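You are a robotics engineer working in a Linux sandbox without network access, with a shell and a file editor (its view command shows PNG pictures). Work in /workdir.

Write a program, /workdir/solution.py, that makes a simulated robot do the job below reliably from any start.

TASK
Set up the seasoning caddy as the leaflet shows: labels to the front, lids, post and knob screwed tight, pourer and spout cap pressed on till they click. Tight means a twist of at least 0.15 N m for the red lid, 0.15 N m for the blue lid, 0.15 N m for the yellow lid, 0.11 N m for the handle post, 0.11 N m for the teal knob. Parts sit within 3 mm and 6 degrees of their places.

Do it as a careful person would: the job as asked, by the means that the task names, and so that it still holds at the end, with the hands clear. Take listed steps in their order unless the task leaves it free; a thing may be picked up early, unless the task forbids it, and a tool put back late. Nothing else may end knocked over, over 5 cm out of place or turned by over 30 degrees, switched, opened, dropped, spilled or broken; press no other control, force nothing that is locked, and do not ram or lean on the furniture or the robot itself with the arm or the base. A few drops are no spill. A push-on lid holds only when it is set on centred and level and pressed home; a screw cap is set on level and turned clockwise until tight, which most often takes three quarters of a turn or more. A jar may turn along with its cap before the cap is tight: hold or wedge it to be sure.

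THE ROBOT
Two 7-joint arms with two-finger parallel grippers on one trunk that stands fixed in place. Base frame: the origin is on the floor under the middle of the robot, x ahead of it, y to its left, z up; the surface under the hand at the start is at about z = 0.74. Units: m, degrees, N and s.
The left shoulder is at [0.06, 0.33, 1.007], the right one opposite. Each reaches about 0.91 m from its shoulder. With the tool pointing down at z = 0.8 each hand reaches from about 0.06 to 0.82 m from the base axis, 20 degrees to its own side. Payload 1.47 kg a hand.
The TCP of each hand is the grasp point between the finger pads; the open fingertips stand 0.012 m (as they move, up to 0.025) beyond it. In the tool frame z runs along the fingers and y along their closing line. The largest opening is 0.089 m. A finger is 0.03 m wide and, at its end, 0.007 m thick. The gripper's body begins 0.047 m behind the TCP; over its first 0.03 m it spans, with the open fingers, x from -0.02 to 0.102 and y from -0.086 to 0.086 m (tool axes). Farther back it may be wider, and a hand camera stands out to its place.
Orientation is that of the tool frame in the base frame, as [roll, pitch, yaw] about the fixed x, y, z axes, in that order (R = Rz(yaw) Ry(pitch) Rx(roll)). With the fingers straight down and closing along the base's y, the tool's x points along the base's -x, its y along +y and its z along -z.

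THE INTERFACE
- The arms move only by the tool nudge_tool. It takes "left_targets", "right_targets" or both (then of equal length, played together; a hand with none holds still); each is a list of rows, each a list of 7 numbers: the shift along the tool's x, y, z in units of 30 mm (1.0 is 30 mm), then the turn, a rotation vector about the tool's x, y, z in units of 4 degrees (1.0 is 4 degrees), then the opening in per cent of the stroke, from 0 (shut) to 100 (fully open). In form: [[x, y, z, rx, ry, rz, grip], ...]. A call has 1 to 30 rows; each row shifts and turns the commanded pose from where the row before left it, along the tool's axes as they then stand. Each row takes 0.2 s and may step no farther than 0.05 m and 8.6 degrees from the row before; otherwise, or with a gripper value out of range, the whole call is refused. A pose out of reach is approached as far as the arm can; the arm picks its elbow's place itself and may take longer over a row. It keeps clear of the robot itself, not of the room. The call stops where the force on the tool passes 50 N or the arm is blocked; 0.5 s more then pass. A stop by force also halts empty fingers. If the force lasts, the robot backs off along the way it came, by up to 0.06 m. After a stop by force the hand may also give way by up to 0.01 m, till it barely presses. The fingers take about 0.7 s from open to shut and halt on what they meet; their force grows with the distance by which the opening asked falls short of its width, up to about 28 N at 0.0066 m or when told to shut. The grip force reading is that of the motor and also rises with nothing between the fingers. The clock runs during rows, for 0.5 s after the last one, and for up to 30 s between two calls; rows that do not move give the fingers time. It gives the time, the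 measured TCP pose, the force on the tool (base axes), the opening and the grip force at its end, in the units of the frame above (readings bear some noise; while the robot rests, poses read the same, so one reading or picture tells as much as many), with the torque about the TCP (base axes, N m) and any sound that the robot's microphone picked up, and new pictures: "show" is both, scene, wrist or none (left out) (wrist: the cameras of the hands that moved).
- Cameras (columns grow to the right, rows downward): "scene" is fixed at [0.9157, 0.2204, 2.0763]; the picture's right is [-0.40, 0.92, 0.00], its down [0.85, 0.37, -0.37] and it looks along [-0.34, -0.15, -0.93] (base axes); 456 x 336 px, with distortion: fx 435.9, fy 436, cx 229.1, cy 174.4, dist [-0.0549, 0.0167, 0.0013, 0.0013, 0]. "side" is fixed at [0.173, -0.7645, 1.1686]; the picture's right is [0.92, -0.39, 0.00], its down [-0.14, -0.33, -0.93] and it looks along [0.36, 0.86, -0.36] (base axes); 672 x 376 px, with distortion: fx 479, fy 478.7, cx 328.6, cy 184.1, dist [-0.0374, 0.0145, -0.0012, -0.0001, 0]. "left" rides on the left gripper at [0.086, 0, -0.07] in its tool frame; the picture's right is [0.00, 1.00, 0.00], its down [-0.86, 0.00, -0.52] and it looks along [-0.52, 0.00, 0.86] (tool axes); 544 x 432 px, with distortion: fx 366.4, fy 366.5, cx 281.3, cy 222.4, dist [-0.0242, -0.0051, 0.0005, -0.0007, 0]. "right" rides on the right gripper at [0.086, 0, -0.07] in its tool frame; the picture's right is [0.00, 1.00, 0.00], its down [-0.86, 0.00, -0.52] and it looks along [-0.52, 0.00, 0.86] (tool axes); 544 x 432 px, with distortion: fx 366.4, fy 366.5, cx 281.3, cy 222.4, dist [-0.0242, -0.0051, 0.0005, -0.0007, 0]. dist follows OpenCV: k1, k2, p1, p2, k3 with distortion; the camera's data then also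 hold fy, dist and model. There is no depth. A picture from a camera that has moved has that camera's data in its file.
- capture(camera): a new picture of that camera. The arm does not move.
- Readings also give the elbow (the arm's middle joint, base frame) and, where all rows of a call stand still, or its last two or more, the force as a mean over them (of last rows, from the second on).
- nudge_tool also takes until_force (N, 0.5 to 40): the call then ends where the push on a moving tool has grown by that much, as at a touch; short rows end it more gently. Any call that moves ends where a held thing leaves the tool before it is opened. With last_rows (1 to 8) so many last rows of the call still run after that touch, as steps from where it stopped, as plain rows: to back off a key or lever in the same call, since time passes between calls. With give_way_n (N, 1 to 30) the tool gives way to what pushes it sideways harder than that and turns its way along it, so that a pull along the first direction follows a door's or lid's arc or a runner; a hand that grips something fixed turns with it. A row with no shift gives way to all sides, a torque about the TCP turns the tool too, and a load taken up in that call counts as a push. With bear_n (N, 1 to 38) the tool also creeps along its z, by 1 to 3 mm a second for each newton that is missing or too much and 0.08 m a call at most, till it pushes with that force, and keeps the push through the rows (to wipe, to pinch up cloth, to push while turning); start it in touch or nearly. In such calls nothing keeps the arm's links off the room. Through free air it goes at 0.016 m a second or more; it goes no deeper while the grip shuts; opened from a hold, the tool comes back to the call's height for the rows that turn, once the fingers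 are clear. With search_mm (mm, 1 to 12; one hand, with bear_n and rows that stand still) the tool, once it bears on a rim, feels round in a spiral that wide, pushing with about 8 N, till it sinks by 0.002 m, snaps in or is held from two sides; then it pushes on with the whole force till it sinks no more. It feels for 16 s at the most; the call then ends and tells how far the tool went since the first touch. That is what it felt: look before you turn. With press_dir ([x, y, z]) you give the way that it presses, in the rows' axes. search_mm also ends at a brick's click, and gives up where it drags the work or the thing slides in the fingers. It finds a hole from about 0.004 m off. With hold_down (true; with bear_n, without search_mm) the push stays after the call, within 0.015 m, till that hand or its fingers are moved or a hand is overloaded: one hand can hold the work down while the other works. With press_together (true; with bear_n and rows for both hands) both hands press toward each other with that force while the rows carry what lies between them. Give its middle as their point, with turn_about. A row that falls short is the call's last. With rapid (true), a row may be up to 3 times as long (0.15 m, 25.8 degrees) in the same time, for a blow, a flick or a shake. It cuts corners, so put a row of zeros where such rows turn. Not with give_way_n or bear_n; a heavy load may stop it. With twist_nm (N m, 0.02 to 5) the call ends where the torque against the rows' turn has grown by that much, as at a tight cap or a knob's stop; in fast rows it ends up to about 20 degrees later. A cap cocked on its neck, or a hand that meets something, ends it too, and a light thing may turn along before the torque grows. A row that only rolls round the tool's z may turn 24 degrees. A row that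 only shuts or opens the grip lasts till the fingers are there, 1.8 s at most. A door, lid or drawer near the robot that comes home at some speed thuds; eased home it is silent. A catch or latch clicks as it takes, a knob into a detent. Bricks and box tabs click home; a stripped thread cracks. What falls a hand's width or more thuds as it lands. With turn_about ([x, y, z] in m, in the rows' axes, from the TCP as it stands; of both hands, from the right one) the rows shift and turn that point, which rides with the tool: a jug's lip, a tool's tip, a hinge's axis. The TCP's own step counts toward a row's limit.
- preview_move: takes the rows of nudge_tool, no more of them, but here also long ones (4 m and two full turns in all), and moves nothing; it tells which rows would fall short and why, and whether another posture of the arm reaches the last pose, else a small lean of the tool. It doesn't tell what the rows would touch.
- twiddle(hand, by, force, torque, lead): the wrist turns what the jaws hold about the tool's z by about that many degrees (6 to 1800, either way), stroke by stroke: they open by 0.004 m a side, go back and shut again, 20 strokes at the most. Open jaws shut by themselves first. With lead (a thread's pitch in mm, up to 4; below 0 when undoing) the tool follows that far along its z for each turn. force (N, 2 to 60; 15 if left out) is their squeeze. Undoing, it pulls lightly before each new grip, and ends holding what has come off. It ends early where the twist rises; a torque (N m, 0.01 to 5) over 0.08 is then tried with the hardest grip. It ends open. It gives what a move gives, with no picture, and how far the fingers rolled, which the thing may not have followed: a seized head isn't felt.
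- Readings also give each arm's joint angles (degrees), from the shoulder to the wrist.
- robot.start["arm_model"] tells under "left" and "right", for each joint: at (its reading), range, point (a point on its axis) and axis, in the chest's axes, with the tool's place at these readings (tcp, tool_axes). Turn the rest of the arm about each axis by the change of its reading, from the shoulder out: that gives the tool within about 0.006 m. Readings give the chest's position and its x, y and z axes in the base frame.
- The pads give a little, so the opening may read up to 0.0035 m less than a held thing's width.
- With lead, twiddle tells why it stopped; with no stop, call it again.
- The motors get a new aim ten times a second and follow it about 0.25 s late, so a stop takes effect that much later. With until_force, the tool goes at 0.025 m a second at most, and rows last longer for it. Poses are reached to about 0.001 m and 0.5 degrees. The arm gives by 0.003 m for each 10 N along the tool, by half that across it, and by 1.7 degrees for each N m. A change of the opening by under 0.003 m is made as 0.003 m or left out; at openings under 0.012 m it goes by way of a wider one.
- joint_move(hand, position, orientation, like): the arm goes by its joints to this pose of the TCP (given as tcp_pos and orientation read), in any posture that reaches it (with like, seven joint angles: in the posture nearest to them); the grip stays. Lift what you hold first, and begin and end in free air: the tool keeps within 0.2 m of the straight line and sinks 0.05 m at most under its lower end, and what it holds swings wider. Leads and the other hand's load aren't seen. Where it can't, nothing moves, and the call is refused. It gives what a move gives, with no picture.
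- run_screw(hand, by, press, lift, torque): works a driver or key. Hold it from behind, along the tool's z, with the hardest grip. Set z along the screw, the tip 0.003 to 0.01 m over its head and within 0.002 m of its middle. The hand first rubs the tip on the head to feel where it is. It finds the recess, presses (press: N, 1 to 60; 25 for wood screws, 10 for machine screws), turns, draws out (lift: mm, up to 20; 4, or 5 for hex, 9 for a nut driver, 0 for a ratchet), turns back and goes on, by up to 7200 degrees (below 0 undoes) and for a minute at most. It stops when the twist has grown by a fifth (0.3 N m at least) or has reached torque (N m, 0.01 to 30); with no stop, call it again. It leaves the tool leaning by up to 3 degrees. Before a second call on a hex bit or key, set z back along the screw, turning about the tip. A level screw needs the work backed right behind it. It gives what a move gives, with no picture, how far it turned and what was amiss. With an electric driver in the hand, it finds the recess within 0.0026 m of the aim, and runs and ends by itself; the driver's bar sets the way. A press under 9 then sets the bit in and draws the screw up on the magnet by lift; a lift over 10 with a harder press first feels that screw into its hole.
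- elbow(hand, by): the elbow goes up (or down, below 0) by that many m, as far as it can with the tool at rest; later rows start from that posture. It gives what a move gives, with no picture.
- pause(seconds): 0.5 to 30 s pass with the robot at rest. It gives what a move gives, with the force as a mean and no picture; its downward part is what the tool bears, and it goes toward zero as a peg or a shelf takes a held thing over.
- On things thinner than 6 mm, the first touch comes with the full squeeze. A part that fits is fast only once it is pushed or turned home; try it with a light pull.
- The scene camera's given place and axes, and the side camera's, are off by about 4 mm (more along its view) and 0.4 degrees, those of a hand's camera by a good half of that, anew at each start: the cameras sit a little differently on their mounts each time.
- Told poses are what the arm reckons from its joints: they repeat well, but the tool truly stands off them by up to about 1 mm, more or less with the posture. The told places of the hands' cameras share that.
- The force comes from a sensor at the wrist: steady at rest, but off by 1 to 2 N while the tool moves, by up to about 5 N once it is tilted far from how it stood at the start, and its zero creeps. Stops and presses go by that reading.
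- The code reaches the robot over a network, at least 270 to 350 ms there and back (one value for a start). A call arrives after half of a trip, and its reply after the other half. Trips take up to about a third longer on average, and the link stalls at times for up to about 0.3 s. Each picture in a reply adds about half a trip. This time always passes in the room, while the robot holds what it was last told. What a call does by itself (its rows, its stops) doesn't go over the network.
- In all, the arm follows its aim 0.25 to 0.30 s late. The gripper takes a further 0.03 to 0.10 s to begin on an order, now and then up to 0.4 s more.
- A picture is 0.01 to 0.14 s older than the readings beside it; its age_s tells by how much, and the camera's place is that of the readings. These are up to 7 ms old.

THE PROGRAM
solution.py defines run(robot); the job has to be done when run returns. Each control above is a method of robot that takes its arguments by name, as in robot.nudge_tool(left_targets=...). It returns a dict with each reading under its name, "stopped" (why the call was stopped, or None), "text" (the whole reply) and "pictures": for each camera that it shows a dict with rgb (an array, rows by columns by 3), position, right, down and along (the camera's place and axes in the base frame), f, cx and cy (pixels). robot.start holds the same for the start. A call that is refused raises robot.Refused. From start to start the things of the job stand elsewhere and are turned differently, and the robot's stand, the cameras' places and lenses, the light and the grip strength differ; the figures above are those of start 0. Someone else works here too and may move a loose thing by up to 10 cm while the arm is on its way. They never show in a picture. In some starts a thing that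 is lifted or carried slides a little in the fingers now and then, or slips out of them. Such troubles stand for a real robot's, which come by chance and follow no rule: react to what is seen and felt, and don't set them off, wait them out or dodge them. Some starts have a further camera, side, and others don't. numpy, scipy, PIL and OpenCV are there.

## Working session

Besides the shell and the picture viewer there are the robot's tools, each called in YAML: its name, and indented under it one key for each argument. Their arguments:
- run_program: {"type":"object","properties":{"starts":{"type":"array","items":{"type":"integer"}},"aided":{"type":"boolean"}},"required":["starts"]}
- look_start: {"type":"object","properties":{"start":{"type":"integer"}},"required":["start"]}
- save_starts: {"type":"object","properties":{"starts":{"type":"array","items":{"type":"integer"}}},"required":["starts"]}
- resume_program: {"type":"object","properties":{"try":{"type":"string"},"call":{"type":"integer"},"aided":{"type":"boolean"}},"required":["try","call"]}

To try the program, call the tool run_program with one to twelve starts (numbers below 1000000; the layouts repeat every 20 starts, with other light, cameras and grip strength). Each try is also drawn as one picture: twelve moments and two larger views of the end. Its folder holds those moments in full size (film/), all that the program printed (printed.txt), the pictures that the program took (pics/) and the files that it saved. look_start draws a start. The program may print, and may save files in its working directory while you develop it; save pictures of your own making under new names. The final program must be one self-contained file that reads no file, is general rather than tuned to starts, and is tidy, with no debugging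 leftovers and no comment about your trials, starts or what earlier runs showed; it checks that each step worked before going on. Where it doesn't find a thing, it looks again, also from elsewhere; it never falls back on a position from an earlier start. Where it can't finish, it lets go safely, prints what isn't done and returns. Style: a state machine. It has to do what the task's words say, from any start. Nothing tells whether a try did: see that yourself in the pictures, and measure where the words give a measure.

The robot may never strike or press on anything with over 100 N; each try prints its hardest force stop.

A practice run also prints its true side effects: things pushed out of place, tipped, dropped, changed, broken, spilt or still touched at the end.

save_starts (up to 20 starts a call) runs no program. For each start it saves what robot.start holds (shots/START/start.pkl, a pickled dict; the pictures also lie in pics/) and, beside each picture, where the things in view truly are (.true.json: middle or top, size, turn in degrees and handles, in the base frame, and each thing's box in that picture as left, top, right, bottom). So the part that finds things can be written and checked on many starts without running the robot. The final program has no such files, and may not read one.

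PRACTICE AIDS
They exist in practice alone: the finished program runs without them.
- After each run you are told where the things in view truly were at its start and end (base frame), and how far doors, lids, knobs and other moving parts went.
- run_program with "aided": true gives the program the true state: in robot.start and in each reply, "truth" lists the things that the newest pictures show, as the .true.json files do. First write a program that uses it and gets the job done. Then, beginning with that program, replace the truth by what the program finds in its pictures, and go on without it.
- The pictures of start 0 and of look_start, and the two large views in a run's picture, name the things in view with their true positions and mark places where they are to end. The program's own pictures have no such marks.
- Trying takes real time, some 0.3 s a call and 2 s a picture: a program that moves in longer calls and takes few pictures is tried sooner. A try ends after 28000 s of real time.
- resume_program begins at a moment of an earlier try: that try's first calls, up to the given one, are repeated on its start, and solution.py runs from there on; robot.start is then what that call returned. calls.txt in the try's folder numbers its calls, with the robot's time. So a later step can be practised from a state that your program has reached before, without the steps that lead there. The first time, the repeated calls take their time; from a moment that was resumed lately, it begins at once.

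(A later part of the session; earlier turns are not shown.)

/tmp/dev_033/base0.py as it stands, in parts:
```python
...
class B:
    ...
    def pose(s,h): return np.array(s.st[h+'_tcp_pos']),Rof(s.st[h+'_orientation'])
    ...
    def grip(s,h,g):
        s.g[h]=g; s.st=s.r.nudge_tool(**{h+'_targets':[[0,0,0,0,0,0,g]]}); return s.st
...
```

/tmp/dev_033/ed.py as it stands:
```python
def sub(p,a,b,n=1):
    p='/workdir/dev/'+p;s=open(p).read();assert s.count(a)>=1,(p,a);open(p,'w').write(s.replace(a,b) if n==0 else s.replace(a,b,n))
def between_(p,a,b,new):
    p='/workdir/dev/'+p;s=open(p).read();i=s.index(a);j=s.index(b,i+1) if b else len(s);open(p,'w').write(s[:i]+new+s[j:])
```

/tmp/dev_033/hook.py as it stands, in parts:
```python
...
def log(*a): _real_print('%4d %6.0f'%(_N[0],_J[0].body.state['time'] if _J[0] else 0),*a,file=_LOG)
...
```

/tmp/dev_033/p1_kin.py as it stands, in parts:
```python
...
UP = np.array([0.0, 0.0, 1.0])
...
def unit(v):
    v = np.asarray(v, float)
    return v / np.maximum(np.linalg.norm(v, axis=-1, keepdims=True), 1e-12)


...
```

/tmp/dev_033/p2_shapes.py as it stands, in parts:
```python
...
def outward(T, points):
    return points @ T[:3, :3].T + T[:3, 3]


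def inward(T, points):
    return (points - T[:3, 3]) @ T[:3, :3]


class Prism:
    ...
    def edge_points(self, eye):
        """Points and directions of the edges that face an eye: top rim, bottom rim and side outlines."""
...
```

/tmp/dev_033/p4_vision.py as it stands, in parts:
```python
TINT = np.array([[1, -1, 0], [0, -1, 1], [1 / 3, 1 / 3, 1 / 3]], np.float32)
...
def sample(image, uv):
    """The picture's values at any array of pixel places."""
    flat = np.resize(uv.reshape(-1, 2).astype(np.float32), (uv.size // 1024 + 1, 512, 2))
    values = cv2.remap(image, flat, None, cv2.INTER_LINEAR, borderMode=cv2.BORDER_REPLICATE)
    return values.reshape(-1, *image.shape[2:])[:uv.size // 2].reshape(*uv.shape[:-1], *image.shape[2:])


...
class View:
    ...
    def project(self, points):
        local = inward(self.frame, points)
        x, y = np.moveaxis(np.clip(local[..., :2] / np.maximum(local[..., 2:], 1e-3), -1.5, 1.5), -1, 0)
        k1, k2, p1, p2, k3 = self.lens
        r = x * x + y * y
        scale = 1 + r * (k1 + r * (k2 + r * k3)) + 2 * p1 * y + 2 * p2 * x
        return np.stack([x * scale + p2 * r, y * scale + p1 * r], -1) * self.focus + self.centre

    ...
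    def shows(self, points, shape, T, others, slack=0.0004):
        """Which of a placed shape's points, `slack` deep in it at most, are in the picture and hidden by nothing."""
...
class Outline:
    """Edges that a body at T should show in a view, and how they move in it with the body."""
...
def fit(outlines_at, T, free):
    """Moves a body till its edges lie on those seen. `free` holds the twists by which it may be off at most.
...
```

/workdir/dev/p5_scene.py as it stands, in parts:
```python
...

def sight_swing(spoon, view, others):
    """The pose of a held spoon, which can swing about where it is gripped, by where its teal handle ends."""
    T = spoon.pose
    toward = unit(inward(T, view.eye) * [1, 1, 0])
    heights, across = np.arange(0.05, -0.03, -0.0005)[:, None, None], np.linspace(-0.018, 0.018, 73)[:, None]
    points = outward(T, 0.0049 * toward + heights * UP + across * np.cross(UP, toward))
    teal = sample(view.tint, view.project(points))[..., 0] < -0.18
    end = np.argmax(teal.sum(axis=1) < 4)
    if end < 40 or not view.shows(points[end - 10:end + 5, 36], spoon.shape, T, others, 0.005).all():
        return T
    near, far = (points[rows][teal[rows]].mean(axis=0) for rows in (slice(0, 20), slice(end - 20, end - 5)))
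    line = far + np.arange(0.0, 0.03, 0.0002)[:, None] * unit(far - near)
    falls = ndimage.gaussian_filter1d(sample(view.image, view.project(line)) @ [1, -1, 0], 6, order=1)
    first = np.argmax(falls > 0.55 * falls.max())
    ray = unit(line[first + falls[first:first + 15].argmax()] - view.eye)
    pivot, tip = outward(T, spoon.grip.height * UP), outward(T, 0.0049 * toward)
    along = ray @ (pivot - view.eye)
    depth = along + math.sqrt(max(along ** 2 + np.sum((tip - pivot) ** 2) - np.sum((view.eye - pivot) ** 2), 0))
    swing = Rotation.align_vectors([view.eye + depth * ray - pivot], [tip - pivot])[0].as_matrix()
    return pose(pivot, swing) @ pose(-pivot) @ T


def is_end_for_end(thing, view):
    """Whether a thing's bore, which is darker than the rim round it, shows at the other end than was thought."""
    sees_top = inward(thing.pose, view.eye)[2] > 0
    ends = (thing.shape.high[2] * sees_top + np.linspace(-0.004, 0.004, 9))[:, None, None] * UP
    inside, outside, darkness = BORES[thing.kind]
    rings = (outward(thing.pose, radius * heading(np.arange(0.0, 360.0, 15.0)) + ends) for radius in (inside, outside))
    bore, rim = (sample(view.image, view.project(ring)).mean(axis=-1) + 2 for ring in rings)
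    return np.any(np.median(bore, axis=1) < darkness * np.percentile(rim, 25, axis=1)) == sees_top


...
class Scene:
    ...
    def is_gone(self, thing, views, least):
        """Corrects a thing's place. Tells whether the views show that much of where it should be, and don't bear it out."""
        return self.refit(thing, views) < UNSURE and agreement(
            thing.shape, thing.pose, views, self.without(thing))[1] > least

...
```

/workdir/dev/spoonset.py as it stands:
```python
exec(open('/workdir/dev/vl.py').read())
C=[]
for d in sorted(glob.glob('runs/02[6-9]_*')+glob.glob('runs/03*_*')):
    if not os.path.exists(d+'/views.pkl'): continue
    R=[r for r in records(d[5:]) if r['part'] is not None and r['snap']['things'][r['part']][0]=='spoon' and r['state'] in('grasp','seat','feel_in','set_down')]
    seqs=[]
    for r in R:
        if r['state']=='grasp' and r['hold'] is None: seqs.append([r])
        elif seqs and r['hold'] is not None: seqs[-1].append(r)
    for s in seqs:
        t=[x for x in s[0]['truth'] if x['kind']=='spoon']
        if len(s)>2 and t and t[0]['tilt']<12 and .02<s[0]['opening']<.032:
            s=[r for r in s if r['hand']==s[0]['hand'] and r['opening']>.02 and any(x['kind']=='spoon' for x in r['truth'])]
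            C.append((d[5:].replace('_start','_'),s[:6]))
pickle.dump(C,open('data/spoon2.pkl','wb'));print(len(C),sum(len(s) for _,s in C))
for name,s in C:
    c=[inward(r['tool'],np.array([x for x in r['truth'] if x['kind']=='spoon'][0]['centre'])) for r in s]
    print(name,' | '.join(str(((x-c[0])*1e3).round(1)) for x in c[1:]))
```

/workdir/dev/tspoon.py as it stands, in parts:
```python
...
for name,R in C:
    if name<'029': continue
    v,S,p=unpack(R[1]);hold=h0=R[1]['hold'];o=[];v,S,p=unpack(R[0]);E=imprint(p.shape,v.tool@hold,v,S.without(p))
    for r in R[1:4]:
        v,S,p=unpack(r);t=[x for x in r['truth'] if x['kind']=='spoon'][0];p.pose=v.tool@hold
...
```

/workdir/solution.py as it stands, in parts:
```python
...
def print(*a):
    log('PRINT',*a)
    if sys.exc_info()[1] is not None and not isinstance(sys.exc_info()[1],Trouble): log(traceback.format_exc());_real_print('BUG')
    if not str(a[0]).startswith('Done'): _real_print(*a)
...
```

```bash
cd /workdir; export OMP_NUM_THREADS=1 OPENBLAS_NUM_THREADS=1; cat > /tmp/e.py <<'E'
exec(open('/workdir/dev/ed.py').read())
s=open('/workdir/dev/p5_scene.py').read()
a=s.index('def sight_swing');b=s.index('def is_end_for_end')
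new='''def sight_swing(spoon, view, others):
    """The pose of a held spoon, which can swing about where it is gripped, by its handle's sides and end."""
    def sides(T):
        points, tangents = spoon.shape.prisms[0].edge_points(inward(T, view.eye))
        seen = view.shows(outward(T, points), spoon.shape, T, others) & (np.abs(points[:, 2] - 0.03) < 0.022)
        return [Outline(view, T, points[seen], tangents[seen])] if seen.any() else []

    T, pivot = spoon.pose, outward(spoon.pose, spoon.grip.height * UP)
    toward = unit(inward(T, view.eye) * [1, 1, 0])
    axis = T[:3, :3] @ toward
    T, support = fit(sides, T, 0.12 * np.r_[np.cross(axis, T[:3, 3] - pivot), axis][None])
    line = outward(T, 0.0049 * toward + np.arange(0.04, -0.03, -0.0002)[:, None] * UP)
    strip = view.project(line[:, None] + np.linspace(-0.002, 0.002, 7)[:, None] * np.cross(T[:3, 2], axis))
    # The handle mirrors its surroundings, so its colour may fade. Where it ends, the colour jumps.
    tint = np.log(sample(view.image, strip).mean(axis=1) + 20) @ TINT.T * [4, 1, 1.5]
    steps = np.linalg.norm(ndimage.gaussian_filter1d(tint, 4, axis=0, order=1), axis=1) / np.linalg.norm(
        np.gradient(strip[:, 3], axis=0), axis=1)
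    end = np.argmax((steps > 0.12) & (steps == ndimage.maximum_filter1d(steps, 11)))
    if support < 0.15 or end < 20 or not view.shows(line[end - 20:end + 10], spoon.shape, T, others, 0.005).all():
        return spoon.pose
    ray, tip = unit(line[end] - view.eye), outward(T, 0.0049 * toward)
    along = ray @ (pivot - view.eye)
    depth = along + math.sqrt(max(along ** 2 + np.sum((tip - pivot) ** 2) - np.sum((view.eye - pivot) ** 2), 0))
    swing = Rotation.align_vectors([view.eye + depth * ray - pivot], [tip - pivot])[0].as_matrix()
    return pose(pivot, swing) @ pose(-pivot) @ T


'''
open('/workdir/dev/p5_scene.py','w').write(s[:a]+new+s[b:])
sub('p5_scene.py','''"""Corrects a thing's place. Tells whether the views show that much of where it should be, and don't bear it out."""''','''"""Corrects a thing's place. Tells whether the views show enough of that place, and no such thing there."""''')
E
python3 /tmp/e.py; sed -i "s/    if name<'029': continue/    pass/; s/for r in R\[1:4\]/for r in R[1:5]/" dev/tspoon.py; python3 dev/tspoon.py; cat dev/p6_plan.py
```

```text
030_63 False [-0.9  0.5] e[-0.4 -0. ] | [-0.7 -0. ] e[-0.6 -1.1] | [ 0. -0.] e[-0.6 -0.8] | [-2.5 -0.1] e[-2.3 -1.1]
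031_83 True [-0.  0.] e[-3.1  0.9] | [7.1 0.7] e[ 0.8 -0.4] | [ 0.5 -1.1] e[ 0.2 -0.6]
rms [0.78 0.56 0.43] max [3.1 1.7 1.7]


HOMES = {"left": pose([0.3, 0.3, 1.08], pointing_down(0)), "right": pose([0.27, -0.45, 1.08], pointing_down(0))}
GRASP_PITCHES = (0, 10, -10, 20, -20, 30, -30, 45, -45, 60, -60, 90, -90, 120, -120)
WIDE, PLAY = 0.0888, 0.009
# Where the hands meet, and the way back along its fingers by which a hand waits for that.
MEETING, WAITING = (0.45, -0.03, 1.03), pose([0, 0, -0.1])

Stance = collections.namedtuple("Stance", "cost tool rise q")
Meeting = collections.namedtuple("Meeting", "cost offer grasp")
Transfer = collections.namedtuple("Transfer", "cost hand opening pick goal")


def other_hand(hand):
    return HANDS[1 - HANDS.index(hand)]


def fingertips(opening):
    """How far the fingertips stand beyond the TCP."""
    return gripper(opening).high[2]


def grasps(grip):
    """The tool poses, in a thing's frame, that hold it with a grip, each with a cost, the cheapest first."""
    found, depth = [], abs(grip.depth)
    for pitch, aside in itertools.product(GRASP_PITCHES, (0, 0.011, -0.011)):
        lean = math.radians(abs(pitch))
        past = max(depth * math.cos(lean) - 0.01 * math.sin(lean), min(depth, 0.0045))
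        pad = pose([-aside, 0, past - fingertips(grip.width)])
        cost = 0.7 * bool(pitch) + abs(pitch) / 12 + 200 * abs(aside)
        found.append((cost, pose(grip.height * UP, pointing_down(0, pitch + 180 * (grip.depth < 0))) @ pad))
    return sorted(found, key=lambda grasp: grasp[0])


def level_jawed(tools):
    return [tool for tool in tools if abs(tool[2, 1]) < 0.2]


def between(start, end, step, degrees=8.0):
    """Poses along the straight way from one to another, the last included."""
    shift, twist = end[:3, 3] - start[:3, 3], rotvec(end[:3, :3] @ start[:3, :3].T)
    count = max(1, math.ceil(np.linalg.norm(shift) / step), math.ceil(np.degrees(np.linalg.norm(twist)) / degrees))
    return [twisted(start, np.r_[shift, twist] * (i + 1) / count) for i in range(count)]


class Planner:
    """Finds grasps, postures and ways that keep an arm clear of all that the scene holds."""

    def __init__(self, body, scene):
        self.body, self.arms, self.scene = body, body.arms, scene
        # Hands and tool poses that the robot has failed to reach.
        self.barred = []

    def arm_gaps(self, hand, q):
        """For each posture, how near the arm's links come to the wall, the relief, the things or the other arm."""
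        other, radii = other_hand(hand), Arm.BALLS[:, 4]
        balls = self.arms[hand].balls(q)
        gaps = np.minimum(self.scene.wall - balls[..., 1], self.scene.relief_gap(balls))
        if (balls[..., 2] - radii).min() < TABLE + 0.22:
            gaps = np.min([gaps, balls[..., 2] - TABLE] + [
                thing.shape.distance(inward(thing.pose, balls)) for thing in self.scene.things], axis=0)
        idle = self.arms[other].balls(self.body.homes[other][None])[0]
        apart = (np.linalg.norm(balls[:, :, None] - idle, axis=-1) - radii - 0.03).min(axis=2)
        return (np.minimum(gaps, apart) - radii).min(axis=1)

    def hand_gap(self, hand, tool, opening, others, within):
        shape = gripper(opening)
        points = outward(tool, shape.wire)
        pillar = min(np.linalg.norm((points - arm.shoulder)[:, :2], axis=1).min() - (0.085 if name == hand else 0.13)
                     for name, arm in self.arms.items())
        idle = np.linalg.norm(inward(HOMES[other_hand(hand)], points) - [0.02, 0, -0.1], axis=1).min() - 0.17
        table = 3 * (points[:, 2].min() - TABLE)
        return self.scene.gap(shape, tool, others, min(within, pillar, idle, table))

    def glides(self, hand, q, corners):
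        """The postures in which the arm follows straight ways through these tool poses, or None if it can't."""
        arm = self.arms[hand]
        poses = [T for ends in zip([arm.tool_at(q)] + corners, corners) for T in between(*ends, 0.02)]
        way = arm.follow(q, poses)
        if way is None or arm.room(way).min() < min(4, arm.room(q).min() - 0.5):
            return None
        gaps, bent = self.arm_gaps(hand, np.vstack([q, way])), way[:, 3].min() > min(34, q[3] - 0.5)
        return way if bent and gaps.min() > min(0.008, gaps[0] - 0.002) else None

    def stance(self, hand, tool, opening, others, rises=(0.0,)):
        """The best way for an arm to take this tool pose and to hover over it by one of the rises, or None."""
        arm = self.arms[hand]
        across = -tool[1, 3] * np.sign(arm.shoulder[1])
        flattest = 0.1 if tool[2, 3] > TABLE + 0.25 else -0.4
        if tool[2, 2] > flattest or across > 0.4 or np.linalg.norm(tool[:3, 3] - arm.shoulder) > 0.9:
            return None
        q, lean = arm.postures(tool[:3, 3], tool[:3, :3])
        gap = self.hand_gap(hand, tool, opening, others, 0.015) if len(q) else 0
        if gap < 0.0025:
            return None
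        gaps = self.arm_gaps(hand, q)
        costs = ((lean / 40) ** 2 + np.sum(np.maximum(1 - arm.room(q) / 25, 0) ** 2, axis=1) * 3
                 + np.maximum(1 - gaps / 0.06, 0) ** 2 * 4 + np.maximum(60 - q[:, 3], 0) / 15
                 + np.maximum(q[:, 3] - 173, 0)
                 + np.clip(1 - q[:, 5] / 25, 0, 1.5) * 3 + (np.abs(q[:, [0, 2, 4]]) / 200).sum(axis=1)
                 + (1 - gap / 0.015) ** 2 * 3 + 8 * max(across, 0) + 1e3 * (gaps < 0.01)
                 + 8 * sum(name == hand and np.abs(T - tool).max() < 0.15 for name, T in self.barred))
        best = costs.argmin()
        for number, rise in enumerate(rises if costs[best] < 1e3 else ()):
            way = self.glides(hand, q[best], [raised(tool, rise)])
            if way is not None and all(self.hand_gap(hand, T, opening, others, 0.003) > 0.002
                                       for T in between(tool, raised(tool, rise), 0.03)):
                return Stance(costs[best] + number, tool, rise, way[-1])
        return None

    def stances(self, hand, tools, opening, others, rises=(0.0,)):
        """Those of the tool poses that an arm can take, the best first."""
        now = self.body.joints(hand)
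        found = filter(None, (self.stance(hand, tool, opening, others, rises) for tool in tools))
        return sorted(found, key=lambda stance: stance.cost + np.abs(stance.q - now).max() / 600)

    def is_clear(self, hand, way, opening, load, margin, swung):
        """Whether the hand and its load keep a margin through these postures. Swung ones also count the wall."""
        others = self.scene.without(load and load[0])
        for q in way:
            tool = self.arms[hand].tool_at(q)
            if self.hand_gap(hand, tool, opening, others, margin) < margin:
                return False
            if load and self.scene.gap(load[0].shape, tool @ load[1], others, margin, swung) < margin:
                return False
        return True

    def escapes(self, hand, q, level, opening, load):
        """Straight ways from a posture up to a level: their cost, their corners and the posture at the end."""
        tool = self.arms[hand].tool_at(q)
        rise = max(level - tool[2, 3], 0)
        back = unit(([0.42, 0.3 * self.arms[hand].shoulder[1], 0] - tool[:3, 3]) * [1, 1, 0])
        found = []
        for cost, upright, away in ((0, 1, 0), (1, 1, 0.12), (2, 0.4, 0.12), (3, 0, 0.12)):
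            for aside, margin in ((0, 0.002), (60, 0.005), (-60, 0.005))[:3 if away else 1]:
                corners = [raised(tool, upright * rise), pose(rise * UP + away * turn(UP, aside) @ back) @ tool]
                way = self.glides(hand, q, corners)
                if way is not None and (not away or self.is_clear(hand, way[1:], opening, load, margin, False)):
                    found.append((cost + abs(aside) / 30, corners, way[-1]))
                    break
        return found

    def swing(self, hand, start, end, opening, load):
        """The postures at which to halt on a move by the joints, or None if that move isn't clear."""
        way = np.linspace(start, end, 2 + int(np.max(np.abs(end - start) / [2, 2, 2, 2, 4, 4, 8])))
        gaps = self.arm_gaps(hand, way)
        order = np.argsort(np.arange(len(way)) * 0.618 % 1)
        if gaps.min() < min(0.02, gaps[[0, -1]].min() - 0.003) or not self.is_clear(
                hand, way[order], opening, load, 0.02, True):
            return None
        points, halts, first = self.arms[hand].forward(way)[0], [], 0
        for last in range(2, len(way)):
            part = points[first:last + 1]
            if np.linalg.norm(part - np.linspace(part[0], part[-1], len(part)), axis=1).max() > 0.1 or (
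                    part[:, 2].min() < part[[0, -1], 2].min() - 0.025):
                first = last - 1
                halts.append(way[first])
        return halts + [end]

    def route(self, hand, start, end, opening, load=None):
        """A way between two postures: corners to rise through, postures to swing through, corners to sink through.

        A load is the thing held, with its pose in the tool's frame; it is carried low."""
        heights = self.arms[hand].forward(np.array([start, end]))[0][:, 2]
        lowest = min(heights.max() if load else np.inf, TABLE + 0.23)
        for level in lowest + np.array([0, 0.025, 0.05, 0.08, 0.12, 0.17, 0.24, -0.03, -0.06]):
            pairs = itertools.product(*(self.escapes(hand, q, level, opening, load) for q in (start, end)))
            for (_, up, first), (_, down, last) in sorted(pairs, key=lambda pair: pair[0][0] + pair[1][0]):
                halts = self.swing(hand, first, last, opening, load)
                if halts:
                    return up, halts, [down[0], self.arms[hand].tool_at(end)]
        return None

    def way_out(self, hand, opening):
        """The tool pose, a short straight way off, at which a hemmed-in arm has the most room, or None."""
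        q, tool, found = self.body.joints(hand), self.body.tool(hand), []
        least = self.hand_gap(hand, tool, opening, self.scene.without(), 0.005) - 0.002
        for way in unit([way for way in itertools.product((-1, 0, 1), repeat=3) if any(way)]):
            poses = between(tool, pose(tool[:3, 3] + 0.08 * way, tool[:3, :3]), 0.01)
            postures = self.glides(hand, q, poses[-1:])
            gaps = [self.hand_gap(hand, T, opening, self.scene.without(), 0.1) for T in poses]
            if postures is not None and min(gaps) > least:
                found.append((gaps[-1] + min(0.1, self.arm_gaps(hand, postures[-1:])[0]), poses[-1]))
        return max(found, key=lambda entry: entry[0], default=(0, None))[1]

    def lookouts(self, hands, target, eyes):
        """Hands and stances, the best first, whose camera sees a point from one of these places."""
        found = []
        for hand, eye in itertools.product(hands, eyes):
            tools = [aimed(eye, target, yaw) for yaw in range(0, 360, 45)]
            found += [(stance.cost + 4 * (1 + stance.tool[2, 2]) + self.body.is_home(hand), hand, stance)
                      for stance in self.stances(hand, tools, WIDE, self.scene.without())]
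        return [entry[1:] for entry in sorted(found, key=lambda entry: entry[0])]

    def picks(self, hand, thing, grasp, turns):
        """The openings and stances, the best first, in which a hand can take a thing with this grasp."""
        top = outward(thing.pose, thing.shape.wire)[:, 2].max()
        tools = level_jawed(thing.pose @ standing([0, 0, 0], yaw) @ grasp for yaw in turns)
        for play in (2 * PLAY, PLAY) if tools else ():
            opening = thing.grip.width + play
            over = top - outward(tools[0], gripper(opening).wire)[:, 2].min()
            stances = self.stances(hand, tools, opening, self.scene.without(thing), (over + 0.03, over + 0.012))
            if stances:
                return [(opening, stance._replace(cost=stance.cost + 1.5 * (play == PLAY))) for stance in stances]
        return []

    def places(self, hand, thing, hold, goal, sunk):
        """The stances, the best first, that set a held thing at its goal, into which it sinks that far.

        If need be, the spoon goes in leaning a little, or the wrong way round, to be taken anew from there."""
        ways = [[standing([0, 0, 0], yaw) for yaw in ((0,) if thing.kind in PERIODS else thing.grip.turns)]]
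        if thing.kind == "spoon" and sunk:
            ways += [[pose(R=turn([1, 0, 0], 2.5))], [standing([0, 0, 0], yaw) for yaw in range(30, 360, 30)]]
        stances = []
        for turns in ways:
            tools = level_jawed(goal @ turned @ np.linalg.inv(hold) for turned in turns)
            stances = stances or [stance._replace(cost=stance.cost + 3 * (turns is not ways[0])) for stance in
                                  self.stances(hand, tools, thing.grip.width + PLAY, self.scene.without(thing),
                                               (sunk + 0.03, sunk + 0.018, sunk + 0.008))]
        blind = [self.scene.hides(outward(raised(stance.tool, stance.rise), CAMERA_PLACE), goal[:3, 3] + (
            sunk + 0.02) * UP, 0.0, thing) for stance in stances]
        return sorted((stance._replace(cost=stance.cost + 4 * is_blind) for stance, is_blind in zip(stances, blind)),
                      key=lambda stance: stance.cost // 0.5)

    def transfer(self, thing, goal, sunk, coaxial):
        """The best way to take a thing and set it at its goal in one go, or None."""
        best = None
        groups = [[yaw] for yaw in thing.grip.turns] if thing.kind in PERIODS else [thing.grip.turns]
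        for (cost, grasp), hand, turns in itertools.product(grasps(thing.grip)[:1 if coaxial else None], HANDS, groups):
            if best and best.cost < cost + 1:
                break
            for opening, pick in self.picks(hand, thing, grasp, turns)[:1]:
                hold = np.linalg.solve(pick.tool, thing.pose)
                for place in self.places(hand, thing, hold, goal, sunk)[:1]:
                    total = cost + pick.cost + place.cost
                    if (best is None or total < best.cost) and self.route(
                            hand, pick.q, place.q, thing.grip.width, (thing, hold)):
                        best = Transfer(total, hand, opening, pick, goal)
        return best

    def free_spots(self, thing):
        """Places on the table with much room round them, near its middle, the best first."""
        scene, points = self.scene, Scene.VOXELS[::2, ::2, 1].reshape(-1, 3)
        room = np.min([scene.relief_gap(points), points[:, 0] - scene.front, scene.wall - points[:, 1] - 0.05] + [
            other.shape.distance(inward(other.pose, points)) for other in scene.without(thing)], axis=0)
        costs = np.linalg.norm((points[:, :2] - [0.42, 0]) * [1.5, 1], axis=1) - 5 * np.minimum(room, 0.08)
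        costs[room < 0.045] = 1
        spots = []
        while len(spots) < 6 and costs.min() < 0.5:
            spots.append(points[costs.argmin()] * [1, 1, 0])
            costs[np.linalg.norm(points[:, :2] - spots[-1][:2], axis=1) < 0.07] = 1
        return spots

    def rests(self, thing, yaw):
        """Poses on free spots in which a thing may be set down: upright or, if it lies now, lying."""
        kind, spots = thing.kind, self.free_spots(thing)
        upright = [(0, by) for by in ((0, 45, 90, 135) if kind in PERIODS else (0,)) if kind != "spoon"]
        lying = [(90, by) for by in range(0, 360, 45) if (kind == "spoon" or thing.lies) and 90 in LEANS[kind]]
        for ways in (upright, lying):
            for spot, (lean, by) in itertools.product(spots, ways):
                T = standing(spot, yaw + by) @ resting(kind, lean)
                if self.scene.gap(thing.shape, T, self.scene.without(thing), 0.01) == 0.01:
                    yield T

    def relay(self, thing, goal, sunk, coaxial):
        """A way to set a thing down on a free spot from which it can go to its goal in one go, or None."""
        stood = thing.pose
        for there in self.rests(thing, yaw_of(goal)):
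            found = self.transfer(thing, there, 0.0, False)
            thing.pose = there
            onward = found and self.transfer(thing, goal, sunk, coaxial)
            thing.pose = stood
            if onward:
                return found
        return None

    def outreach(self, hand, tool, opening, load):
        """The cost of going straight from home to a tool pose, at the last along the fingers; inf if there is no way."""
        way = self.glides(hand, self.body.homes[hand], [tool @ WAITING, tool])
        if way is None or not self.is_clear(hand, way[::2], opening, load, 0.02, True):
            return np.inf
        return (np.sum(np.maximum(1 - self.arms[hand].room(way).min(axis=0) / 25, 0) ** 2) * 3
                + max(1 - self.arm_gaps(hand, way).min() / 0.06, 0) ** 2 * 4 + np.ptp(way, axis=0).sum() / 400)

    def meeting(self, giver, thing, hold):
        """The best way for the other hand to take a held thing from its top, high over the table, or None."""
        taker, grip = other_hand(giver), GRIPS[thing.kind]
        toward = np.sign(self.arms[giver].shoulder[1])
        for lift in (0, 0.004, 0.008):
            options = [standing(lift * UP, yaw) @ grasps(grip)[0][1] for yaw in grip.turns]
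            options = [grasp for grasp in options if all(gripper(thing.grip.width + play).gap(
                pose(), gripper(grip.width + play), hold @ grasp, 0.003) > 0.0025 for play in (0, PLAY))]
            found = []
            for pitch, roll in itertools.product((90, 70, 45), range(0, 360, 90)) if options else ():
                take = pose(MEETING, turn([1, 0, 0], 180.0 + toward * pitch) @ turn(UP, roll))
                cost = self.outreach(taker, take, grip.width + PLAY, None)
                for grasp in options if cost < np.inf else ():
                    offer = take @ np.linalg.inv(hold @ grasp)
                    if toward * offer[1, 2] < -0.4 and offer[2, 2] < 0.1:
                        found.append(Meeting(cost + self.outreach(giver, offer, thing.grip.width, (thing, hold)),
                                             offer, grasp))
            best = min(found, key=lambda meeting: meeting.cost, default=None)
            if best and best.cost < np.inf:
                return best
        return None

    def exchange(self, thing):
        """A way to take a thing, as it rests, so that it can be handed over, or None."""
        def flatness(option):
            return option[0] / 100 + min((thing.pose @ standing([0, 0, 0], yaw) @ option[1])[2, 2] for yaw in turns)

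        turns = thing.grip.turns
        for _, grasp in sorted(grasps(thing.grip), key=flatness):
            picks = [(hand, *pick) for hand in HANDS for pick in self.picks(hand, thing, grasp, turns)[:1]]
            for hand, opening, pick in sorted(picks, key=lambda option: option[2].cost):
                hold = np.linalg.solve(pick.tool, thing.pose)
                meeting = self.meeting(hand, thing, hold)
                if meeting and self.route(hand, pick.q, self.body.homes[hand], thing.grip.width, (thing, hold)):
                    return Transfer(pick.cost + meeting.cost, hand, opening, pick, None)
        return None
```

```bash
cd /workdir; ./build.sh; awk 'length>120{print FILENAME": "FNR": "length}' dev/p*.py; python3 -m pyflakes solution.py 2>&1 | head; python3 - <<'E'
import re,ast
s=open('/workdir/solution.py').read();t=ast.parse(s)
names=set()
for n in ast.walk(t):
    if isinstance(n,(ast.FunctionDef,ast.ClassDef)): names.add(n.name)
    if isinstance(n,ast.Name) and isinstance(n.ctx,ast.Store): names.add(n.id)
    if isinstance(n,ast.Attribute) and isinstance(n.ctx,ast.Store): names.add(n.attr)
    if isinstance(n,ast.alias): names.add((n.asname or n.name))
print([n for n in names if len(re.findall(r'\b'+n+r'\b',s))<2])
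E
cat dev/p1_kin.py; sed -n 110,180p dev/p2_shapes.py; cat dev/p3_kinds.py dev/p8_steps.py; sed -n 140,250p dev/p7_body.py
```

```text
2291 solution.py
dev/p6_plan.py: 278: 121
python3.13: No module named pyflakes
[]
"""Sets up the seasoning caddy as its leaflet shows."""
import collections
import contextlib
import functools
import itertools
import math

import cv2
import numpy as np
from scipy import ndimage
from scipy.spatial.transform import Rotation

UP = np.array([0.0, 0.0, 1.0])
HANDS = ("left", "right")


def unit(v):
    v = np.asarray(v, float)
    return v / np.maximum(np.linalg.norm(v, axis=-1, keepdims=True), 1e-12)


def dot(a, b):
    return np.sum(a * b, axis=-1)


def wrap(degrees, period=360.0):
    return (degrees + period / 2) % period - period / 2


def heading(degrees):
    a = np.radians(degrees)
    return np.stack([np.cos(a), np.sin(a), 0 * a], -1)


def turn(axis, degrees):
    """Rotation matrices about unit axes."""
    vec = np.asarray(axis, float) * np.radians(np.asarray(degrees, float))[..., None]
    return Rotation.from_rotvec(vec.reshape(-1, 3)).as_matrix().reshape(vec.shape[:-1] + (3, 3))


def rotvec(R):
    return Rotation.from_matrix(R).as_rotvec()


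def angle_about(axis, a, b):
    return np.degrees(np.arctan2(dot(np.cross(a, b), axis), dot(a, b)))


def pointing_down(yaw, pitch=0.0, roll=0.0):
    """Tool axes with the camera toward `yaw`; pitch leans the hand back from the camera, roll sideways."""
    return turn(UP, yaw) @ turn([0, 1, 0], -np.asarray(pitch)) @ turn([1, 0, 0], 180.0 + np.asarray(roll))


class Arm:
    """Kinematics of one arm, from the model that the robot tells."""

    SQUARE = np.array([0.0, 0.0, 0.0, 90.0, 0.0, 90.0, 0.0])
    # Link, place from the shoulder in the square posture, radius.
    BALLS = np.array([
        (2, 0, -.07, 0, .055), (2, 0, -.07, .11, .055), (2, 0, 0, .13, .055), (3, 0, 0, .21, .05),
        (3, .0525, 0, .293, .052), (4, .0525, .07, .293, .048), (4, .13, .07, .37, .048),
        (4, .13, 0, .37, .048), (4, .21, 0, .37, .046), (5, .27, .03, .37, .035), (5, .33, .07, .37, .03),
        (5, .395, .065, .37, .043), (6, .395, 0, .37, .045), (6, .471, 0, .39, .043), (6, .471, 0, .33, .04)])

    def __init__(self, start, hand):
        model = start["arm_model"][hand]
        chest, origin = np.array(start["chest axes"]).T, np.array(start["chest position"])
        self.limits = np.array(model["range"], float)
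        self.at = np.array(model["at"], float)
        self.points = np.array(model["point"]) @ chest.T + origin
        self.axes = unit(np.array(model["axis"]) @ chest.T)
        self.tcp = chest @ model["tcp"] + origin
        self.tool = Rotation.from_matrix(chest @ np.array(model["tool_axes"]).T).as_matrix()
        self.tcp, self.tool, self.points, self.axes = (a[0] for a in self.forward(self.SQUARE[None]))
        self.at = self.SQUARE
        self.shoulder = self.points[0]

    def links(self, q):
        """How each link has moved from the reference posture: rotations and shifts."""
        steps = turn(self.axes, q - self.at)
        R, t = np.broadcast_to(np.eye(3), (len(q), 3, 3)), np.zeros((len(q), 3))
        Rs, ts = [], []
        for i in range(7):
            t = t + np.einsum("nij,nj->ni", R, self.points[i] - steps[:, i] @ self.points[i])
            R = R @ steps[:, i]
            Rs.append(R)
            ts.append(t)
        return np.stack(Rs, 1), np.stack(ts, 1)

    def forward(self, q):
        R, t = self.links(q)
        return (R[:, 6] @ self.tcp + t[:, 6], R[:, 6] @ self.tool,
                np.einsum("nkij,kj->nki", R, self.points) + t, np.einsum("nkij,kj->nki", R, self.axes))

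    def tool_at(self, q):
        p, R = self.forward(q[None])[:2]
        return pose(p[0], R[0])

    def balls(self, q):
        R, t = self.links(q)
        link = self.BALLS[:, 0].astype(int) - 1
        return np.einsum("nkij,kj->nki", R[:, link], self.shoulder + self.BALLS[:, 1:4]) + t[:, link]

    def postures(self, p, R):
        """The elbow-up joint angles that give a tool pose, and how far each leans from upright."""
        upper, fore = self.points[3] - self.shoulder, self.points[4] - self.points[3]
        flange = self.tcp - self.points[4]
        l1, l2 = np.linalg.norm(upper), np.linalg.norm(fore)
        a = R[:, 2]
        spin = np.radians(np.arange(0.0, 360.0, 3.0))[:, None]
        e = np.tile(np.cos(spin) * R[:, 0] + np.sin(spin) * R[:, 1], (2, 1))
        branch = np.repeat([1.0, -1.0], len(spin))
        d = p + flange[2] * a - flange[0] * e - self.shoulder
        far = np.linalg.norm(d, axis=1)
        d = unit(d)
        at_wrist = np.arccos(np.clip((l2 ** 2 + far ** 2 - l1 ** 2) / (2 * l2 * far), -1, 1))
        at_shoulder = np.arccos(np.clip((l1 ** 2 + far ** 2 - l2 ** 2) / (2 * l1 * far), -1, 1))
        ratio = np.cos(at_wrist + math.atan2(fore[2], fore[0])) / np.hypot(dot(e, d), d @ a)
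        theta = (np.arctan2(d @ a, dot(e, d)) + branch * np.arccos(np.clip(ratio, -1, 1)))[:, None]
        forearm = np.cos(theta) * e + np.sin(theta) * a
        side = unit(np.cross(d, forearm))
        above = np.cross(d, side)
        rise = (at_shoulder + math.atan2(upper[0], upper[2]))[:, None]
        arm = np.cos(rise) * d + np.sin(rise) * above
        wrist = np.cross(e, a)
        lean = angle_about(d, unit(UP - d * d[:, 2:]), above)
        keep = (np.abs(ratio) < 1) & (far < l1 + l2 - 0.004) & (np.abs(lean) < 75)
        signs = np.sign(dot(self.axes, np.array([UP, [0, 1, 0], UP, [0, 1, 0], [1, 0, 0], [0, 1, 0], UP])))
        out = []
        for way in (1.0, -1.0):
            hinge = way * unit(np.cross(UP, arm))
            q = np.stack([angle_about(UP, np.array([0, 1.0, 0]), hinge), angle_about(hinge, UP, arm),
                          angle_about(arm, hinge, side), angle_about(side, arm, forearm) - 90,
                          angle_about(forearm, side, wrist), angle_about(wrist, forearm, e),
                          angle_about(-a, e * np.sign(self.tool[0, 0]), R[:, 0])], 1)
            out.append(wrap(self.SQUARE + q * signs))
        q, lean, keep = np.vstack(out), np.tile(lean, 2), np.tile(keep, 2)
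        keep &= self.room(q).min(axis=1) > 2
        return q[keep], lean[keep]

    def room(self, q):
        """Degrees left to each joint's nearer limit."""
        return np.minimum(q - self.limits[:, 0], self.limits[:, 1] - q)

    def follow(self, q, poses):
        """The joint angles on the way through tool poses, the joints moving as little as they can."""
        q, way = np.array(q, float), []
        for T in poses:
            for _ in range(6):
                at, axes_now, points, axes = (v[0] for v in self.forward(q[None]))
                miss = np.r_[T[:3, 3] - at, 0.3 * rotvec(T[:3, :3] @ axes_now.T)]
                if np.linalg.norm(miss) < 3e-4:
                    break
                J = np.vstack([np.cross(axes, at - points).T, 0.3 * axes.T])
                q = q + np.degrees(J.T @ np.linalg.solve(J @ J.T + 2e-5 * np.eye(6), miss))
            if np.linalg.norm(miss) > 1e-3:
                return None
            way.append(q)
        return np.array(way)
        """Whether the prism, grown by a margin, stands between the eye and each point."""
        eye, half = inward(self.frame, eye), np.maximum(self.half + grown, 1e-5)
        ray = inward(self.frame, points) - eye + 1e-12
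        low, high = (-half - eye) / ray, (half - eye) / ray
        enter, leave = np.minimum(low, high).max(axis=1), np.maximum(low, high).min(axis=1)
        radius = np.hypot(*(self.half[:2] - self.corner)) + self.corner + grown
        a, b = dot(ray[:, :2], ray[:, :2]), ray[:, :2] @ eye[:2]
        root = np.sqrt(np.maximum(b * b - a * (eye[:2] @ eye[:2] - radius ** 2), 0))
        return np.maximum(np.maximum(enter, (-b - root) / a), 0) < np.minimum(np.minimum(leave, (root - b) / a), 1)


class Shape:
    """A rigid body made of prisms; flat ones are only marks on it."""

    def __init__(self, *prisms, in_sight=None):
        self.prisms = prisms
        self.solids = [prism for prism in prisms if prism.solid]
        self.in_sight = self.solids[:in_sight]
        self.wire = np.vstack([prism.wire for prism in self.solids])
        self.low, self.high = self.wire.min(axis=0), self.wire.max(axis=0)
        self.middle = (self.low + self.high) / 2
        self.radius = np.linalg.norm(self.wire - self.middle, axis=1).max()
        self.core = next((prism.frame[:3, 3] for prism in self.solids if prism.colour), self.middle)

    def paint(self):
        """For each coloured prism, the points of its surface that nothing covers, and their normals."""
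        parts = []
        for i, prism in enumerate(self.prisms):
            if prism.colour:
                points, normals = prism.skin()
                bare = np.all([self.distance(points + 0.001 * normals) > 0] + [
                    later.distance(points) > 0.001 for later in self.prisms[i + 1:]], axis=0)
                parts.append((prism, points[bare], normals[bare]))
        return parts

    def distance(self, points):
        return np.min([prism.distance(points) for prism in self.solids], axis=0)

    def nearest(self, points, within):
        close = points[((points > self.low - within) & (points < self.high + within)).all(axis=1)]
        return min(within, self.distance(close).min()) if len(close) else within

    def gap(self, T, other, other_T, within):
        """The distance between two placed shapes, or `within` if it is larger."""
        apart = np.linalg.norm(outward(T, self.middle) - outward(other_T, other.middle))
        if apart > self.radius + other.radius + within:
            return within
        relative = np.linalg.solve(T, other_T)
        return min(self.nearest(outward(relative, other.wire), within),
                   other.nearest(inward(relative, self.wire), within))


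@functools.lru_cache(maxsize=None)
def gripper_shape(millimetres):
    half = millimetres / 2
    tip = 55 * math.cos(math.asin((half - 9) / 55)) - 29.9
    fingers = [Prism(foot, top, (width, out / 2), 0, (0, side * (half + out / 2)))
               for foot, top, width, out in ((tip - 12, tip, 16, 7.5), (tip - 40, tip - 12, 16, 14),
                                             (tip - 56, tip - 38, 16, 26), (-85, tip - 56, 12, 44))
               for side in (1, -1)]
    return Shape(*fingers, Prism(-90, -43, (30, 53), 10), Prism(-180, -90, (38, 53), 25), Prism(-250, -180, 42),
                 Prism(-120, -78, (15, 22), 0, (-45, 0)), Prism(-104, -60, (24, 18), 0, (90, 0)),
                 Prism(-128, -90, (25, 15), 0, (55, 0)), in_sight=6)


def gripper(opening):
    return gripper_shape(round(opening * 1000))


TABLE = 0.74
POCKETS = {"garlic": (-125, "red"), "salt": (-55, "blue"), "pepper": (55, "yellow"), "cruet": (125, "green")}
LIDS = ("red lid", "blue lid", "yellow lid")
# Redness and blueness against the table, and the range of brightness against it, all on a log scale.
COLOURS = {"table": (0.0, 0.0, -0.2, 0.15), "red": (0.85, 0.08, -1.4, -0.2), "blue": (-0.28, 0.48, -1.35, -0.2),
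           "yellow": (0.16, -0.75, -1.15, 0.05), "green": (-0.45, -0.25, -1.35, -0.3),
           "teal": (-0.75, 0.12, -1.3, 0.05), "wood": (0.19, -0.29, -1.1, 0.0), "black": (-0.02, 0.11, -3.0, -0.8),
           "white": (-0.045, 0.11, -0.4, 0.5), "glass": (-0.08, 0.09, -0.4, 0.35), "tan": (0.06, -0.08, -0.75, 0.0),
           "garlic": (0.065, -0.125, -0.7, 0.2), "salt": (-0.04, 0.1, -0.5, 0.45),
           "pepper": (-0.02, 0.04, -1.1, -0.3), "sauce": (0.09, 0.02, -1.2, -0.45)}
# What each shaker's contents look like through its mouth, on the same scales.
CONTENTS = {"garlic": (0.04, -0.06, -0.39), "salt": (-0.06, 0.13, -0.18), "pepper": (-0.04, 0.08, -0.65)}


def shaker(contents):
    return Shape(Prism(0, 4, 21), Prism(4, 65.8, 22.65, 3.5, colour=contents, edges="bst"),
                 Prism(65.8, 76, 17.75, edges="s"), Prism(76, 85.5, 17.75, colour="glass", edges="st"),
                 Prism(85.5, 85.5, 18.7, colour="glass"), Prism(85.2, 85.2, 14.6, edges="t"),
                 Prism(85.6, 85.6, 11, colour=contents))


def lid(colour):
    return Shape(Prism(0, 22.5, 21.9, colour=colour, edges="bst"))


SHAPES = {
    "caddy": Shape(Prism(0, 29.4, (159.8, 54.8), 2, colour="wood", edges="bt"), Prism(30, 44, 4, at=(0, 20)),
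                   Prism(30, 57.4, 11, at=(0, -34), edges="t"),
                   *(mark for x, colour in POCKETS.values() for mark in (
                       Prism(29.2, 29.2, 24, 0, (x, 0), edges="t"), Prism(30, 30, (25, 11), 0, (x, -41), colour, "t"),
                       Prism(30, 30, (22, 6.4), 0, (x, -41), edges="t")))),
    "garlic": shaker("garlic"), "salt": shaker("salt"), "pepper": shaker("pepper"),
    "cruet": Shape(Prism(0, 2.5, 21), Prism(2.5, 77.5, 22.55, 5, colour="sauce", edges="bst"),
                   Prism(81.2, 81.2, 20.5, edges="t"), Prism(77.5, 94, 15, colour="sauce"),
                   Prism(95.9, 110, 12.15, colour="tan", edges="bst"), Prism(110, 112, 8.5, edges="t")),
    "post": Shape(Prism(0, 129.8, 12.45, colour="wood", edges="bst"), Prism(130, 142, 4, edges="s")),
    "spoon": Shape(Prism(0, 87, 4.9, colour="teal", edges="bs"),
                   Prism(-1, 5.7, 13.6, at=(0, 100), colour="teal", edges="t", facing_front=True)),
    "knob": Shape(Prism(0, 17, 13.1, colour="teal", edges="bs"), Prism(17.5, 29.3, 20.4, colour="teal", edges="bs"),
                  Prism(29.3, 33.8, 16.6, colour="teal", edges="t")),
    "pourer": Shape(Prism(0, 16.7, 15.9, colour="green", edges="bst"), Prism(16.7, 38, 4.5, edges="s")),
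    "red lid": lid("red"), "blue lid": lid("blue"), "yellow lid": lid("yellow"),
    "sifter": Shape(Prism(0, 7.5, 14), Prism(0, 0, 14, colour="white", edges="t"),
                    Prism(7.5, 15, 17.5, colour="white", edges="bs"),
                    Prism(15, 17, 16.2, colour="white", edges="t"), Prism(17, 17, 1.6, edges="t")),
    "cap": Shape(Prism(0, 18.8, 8.8, colour="black", edges="bst"), Prism(18.8, 22, 6, colour="black", edges="t")),
}
SIFTER_HOLES = np.vstack([0.0098 * heading(np.arange(0.0, 360.0, 45.0)), [0, 0, 0]]) + 0.017 * UP
# For things with like ends: a radius inside the bore at the foot, one on its rim, and how dark the bore is at least.
BORES = {"cap": (0.002, 0.0063, 0.45), **dict.fromkeys(LIDS, (0.017, 0.0205, 0.7))}
# The leans at which a kind can come to rest on the table; the spoon may also lie with one end on its block.
LEANS = {**dict.fromkeys(SHAPES, (0, 90)), **dict.fromkeys((*LIDS, "cap"), (0, 90, 180)), "caddy": (0,),
         "sifter": (0, 180), "pourer": (0, 90, 119), "knob": (0, 66, 90, 180), "spoon": (0, 90, -90, 108, -108)}
# The turn about its own axis after which a thing's shape is the same again; the others are round.
PERIODS = {"caddy": 360, "spoon": 360, **dict.fromkeys(POCKETS, 90)}


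class Grip:
    """A way to hold a thing, given in mm: its width between the pads, the height at which they meet it, and how
    far the fingertips go past that toward its foot. `turns` tells where round its axis the camera may stand."""

    def __init__(self, width, height, depth, turns=range(0, 360, 30)):
        self.width, self.height, self.depth, self.turns = width / 1000, height / 1000, depth / 1000, turns


GRIPS = {**dict.fromkeys(CONTENTS, Grip(45.9, 54, 13, range(0, 360, 90))),
         **dict.fromkeys(LIDS, Grip(43.7, 14, 9)), "cruet": Grip(45.9, 64, 14, range(0, 360, 90)),
         "sifter": Grip(34.3, 12, 7), "pourer": Grip(31.6, 11, 7), "cap": Grip(17.7, 13, 9),
         "post": Grip(24.5, 110, 20), "knob": Grip(42.2, 23, 19), "spoon": Grip(27.5, 100, 10, (90, 270))}
# For what has fallen on its head, and for a spoon that lies: such a thing goes from one hand to the other.
SPARE_GRIPS = {**dict.fromkeys(LIDS, Grip(43.7, 7, -6)), "sifter": Grip(28, 3, -3), "cap": Grip(17.7, 5, -4),
               "knob": Grip(26.2, 8, -6), "spoon": Grip(9.8, 62, 2.5, (90, 270))}


def resting(kind, lean=0.0):
    """A kind's pose on the table, upright or leaning over by that many degrees."""
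    shape, R = SHAPES[kind], turn([1, 0, 0], lean)
    in_block = 0.005 * (kind == "spoon" and lean == 0)
    return pose([*-(R @ shape.core)[:2], TABLE + in_block - (shape.wire @ R[2]).min()], R)


class Thing:
    def __init__(self, kind, T):
        self.kind, self.shape, self.pose = kind, SHAPES[kind], T
        # What it is mounted on, whether its way of resting is beyond doubt, and the way in which it is gripped.
        self.base, self.inspected, self.grip = None, kind not in ("cap", "spoon"), GRIPS.get(kind)
        # For each side of a bottle: how clearly a label's bars showed on it, and how squarely it was seen.
        self.bars, self.sights = np.zeros(4), np.zeros(4)
        # Its label's hue, and the weighted sum of the tints seen in its mouth, followed by the sum of the weights.
        self.label_hue, self.mouth = np.zeros(2), np.array([0, 0, 0, 1e-9])

    @property
    def middle(self):
        return outward(self.pose, self.shape.middle)

    @property
    def lies(self):
        return 45 < tilt_of(self.pose) < 135

    def flipped(self):
        """Its pose with the two ends of its main body changed over."""
        return self.pose @ pose(2 * self.shape.core, turn([1, 0, 0], 180.0))

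    def overlaps(self, other):
        return self.shape.gap(self.pose, other.shape, other.pose, 0.005) < -0.003 or np.linalg.norm(
            self.middle - other.middle) < 0.015


class Step:
    """One part's place in the leaflet, under that number. Lengths are given in mm.

    `place` is where it ends on its base; it sinks `sunk` into that, and comes to `rest` that far above its
    place before it is screwed (at that `pitch`, to that `torque` in N m) or pressed on."""

    def __init__(self, number, kind, base, place, sunk, rest=0.0, pitch=None, torque=None, pressed=False):
        self.number, self.kind, self.base = number, kind, base
        self.pitch, self.torque, self.pressed = pitch, torque, pressed
        self.place, self.sunk, self.rest = pose(np.array(place) / 1000), sunk / 1000, rest / 1000
        self.depth = self.sunk - self.rest
        self.name = f"{kind} on the {base}"
        self.tries = 0


def leaflet():
    return [*(Step(2, kind, "caddy", (x, 0, 10), 20) for kind, (x, _) in POCKETS.items()),
            *(Step(3, "sifter", shaker, (0, 0, 78), 8, 2.7) for shaker in CONTENTS),
            *(Step(4, POCKETS[shaker][1] + " lid", shaker, (0, 0, 75), 20, 4.5, 4.0, 0.36) for shaker in CONTENTS),
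            Step(5, "pourer", "cruet", (0, 0, 100), 12, 1, pressed=True),
            Step(6, "cap", "pourer", (0, 0, 24), 14, 2, pressed=True),
            Step(7, "post", "caddy", (0, 20, 30), 14, 6, 1.25, 0.3),
            Step(8, "knob", "post", (0, 0, 130), 12, 9, 1.25, 0.3),
            Step(9, "spoon", "caddy", (0, -34, 30), 28)]

    def look(self, hand):
        self.hold_still(hand, 1, show="wrist")
        return View(self.state["pictures"][hand], self.tool(hand), self.opening(hand), self.cameras[hand])


class Pilot:
    """Takes one arm at a time, with what its hand holds, along the planner's ways."""

    # Where each camera looks on a tour of the table: x, y, and the hand's yaw and pitch.
    TOURS = {"right": ((0.35, -0.18, 0, 8), (0.62, -0.18, 0, 20), (0.48, -0.22, 90, 15), (0.48, -0.05, -80, 5),
                       (0.26, -0.4, 0, 0)),
             "left": ((0.48, 0.1, -80, 15), (0.5, 0.4, -90, -5), (0.62, 0.27, 0, 20), (0.35, 0.25, 0, 8),
                      (0.45, 0.24, 20, -8), (0.48, 0.33, 80, 25))}

    def __init__(self, body, planner):
        self.body, self.planner = body, planner
        self.loads = dict.fromkeys(HANDS)

    def free_hands(self):
        return [hand for hand in HANDS if not self.loads[hand]]

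    def rise(self, hand, by):
        """Goes straight up by that much, or by as much of it as the arm can."""
        for share in (1, 0.7, 0.45, 0.2):
            top = raised(self.body.tool(hand), share * by)
            if self.planner.glides(hand, self.body.joints(hand), [top]) is not None:
                with contextlib.suppress(Shortfall):
                    self.body.glide(hand, [top])
                return

    def set_out(self, hand, q, opening=None):
        """Goes to the top of the way to a posture. Gives the corners down from there, or None if there is no way."""
        body, load = self.body, self.loads[hand]
        home, width = body.homes[hand], opening or body.opening(hand)
        route = self.planner.route(hand, body.joints(hand), q, width, load)
        if not route and q is not home and not body.is_home(hand):
            onward = self.planner.route(hand, home, q, width, load) and self.travel(hand, home)
            route = onward and self.planner.route(hand, body.joints(hand), q, width, load)
        if not route:
            return None
        if q is not home:
            self.park(other_hand(hand))
        up, halts, down = route
        body.glide(hand, up)
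        if opening:
            body.set_opening(hand, opening)
        return down if all(body.swing(hand, halt) or self.creep(hand, halt) for halt in halts) else None

    def creep(self, hand, q):
        """Goes to a posture in short stretches, by the joints or else along the tool's way. Tells if it got there."""
        body, start = self.body, self.body.joints(hand)
        for halt in np.linspace(start, q, 3 + int(np.abs(q - start).max() / 40))[1:]:
            if not body.swing(hand, halt):
                tool = body.arms[hand].tool_at(halt)
                if self.planner.glides(hand, body.joints(hand), [tool]) is None:
                    return False
                body.glide(hand, [tool])
        return True

    def travel(self, hand, q, opening=None):
        """Goes to a posture, and tells whether there was a way."""
        try:
            down = self.set_out(hand, q, opening)
            if down:
                self.body.glide(hand, down)
        except Shortfall:
            self.planner.barred.append((hand, self.body.arms[hand].tool_at(q)))
            down = None
        if self.loads[hand]:
            thing, hold = self.loads[hand]
            thing.pose = self.body.tool(hand) @ hold
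        return bool(down)

    def park(self, hand):
        """Takes an arm home, if need be after getting it out of a tight place."""
        for _ in range(4):
            if self.body.is_home(hand) or self.travel(hand, self.body.homes[hand]):
                return
            tool = self.planner.way_out(hand, self.body.opening(hand))
            if tool is not None:
                self.body.follow(hand, between(self.body.tool(hand), tool, 0.01))
        raise Trouble(f"the {hand} arm has no clear way back")

    def peek(self, target, eyes):
        """A list with a view of a point from one of these places, empty if no camera gets there."""
        for hand, stance in self.planner.lookouts(self.free_hands(), target, eyes)[:4]:
            if self.travel(hand, stance.q, WIDE):
                return [self.body.look(hand)]
        return []

    def overlook(self, point):
        """Views of the table round a point, from three sides."""
        target = point * [1, 1, 0] + TABLE * UP
        return [view for yaw in (180, 300, 60) for view in self.peek(
            target, [target + 0.35 * unit(UP + 0.3 * heading(yaw + by)) for by in (0, -45, 45)])]

    def tour(self, hand, shift=(0, 0)):
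        """Views of a hand's side of the table."""
        views = []
        for x, y, yaw, pitch in self.TOURS[hand]:
            R = pointing_down(yaw, pitch)
            tool = pose([x + shift[0], y + shift[1], TABLE] - R @ (0.42 * unit([-0.364, 0, 1]) + CAMERA_PLACE), R)
            stance = self.planner.stance(hand, tool, WIDE, self.planner.scene.without())
            if stance and self.travel(hand, stance.q, WIDE):
                views.append(self.body.look(hand))
        return views
```

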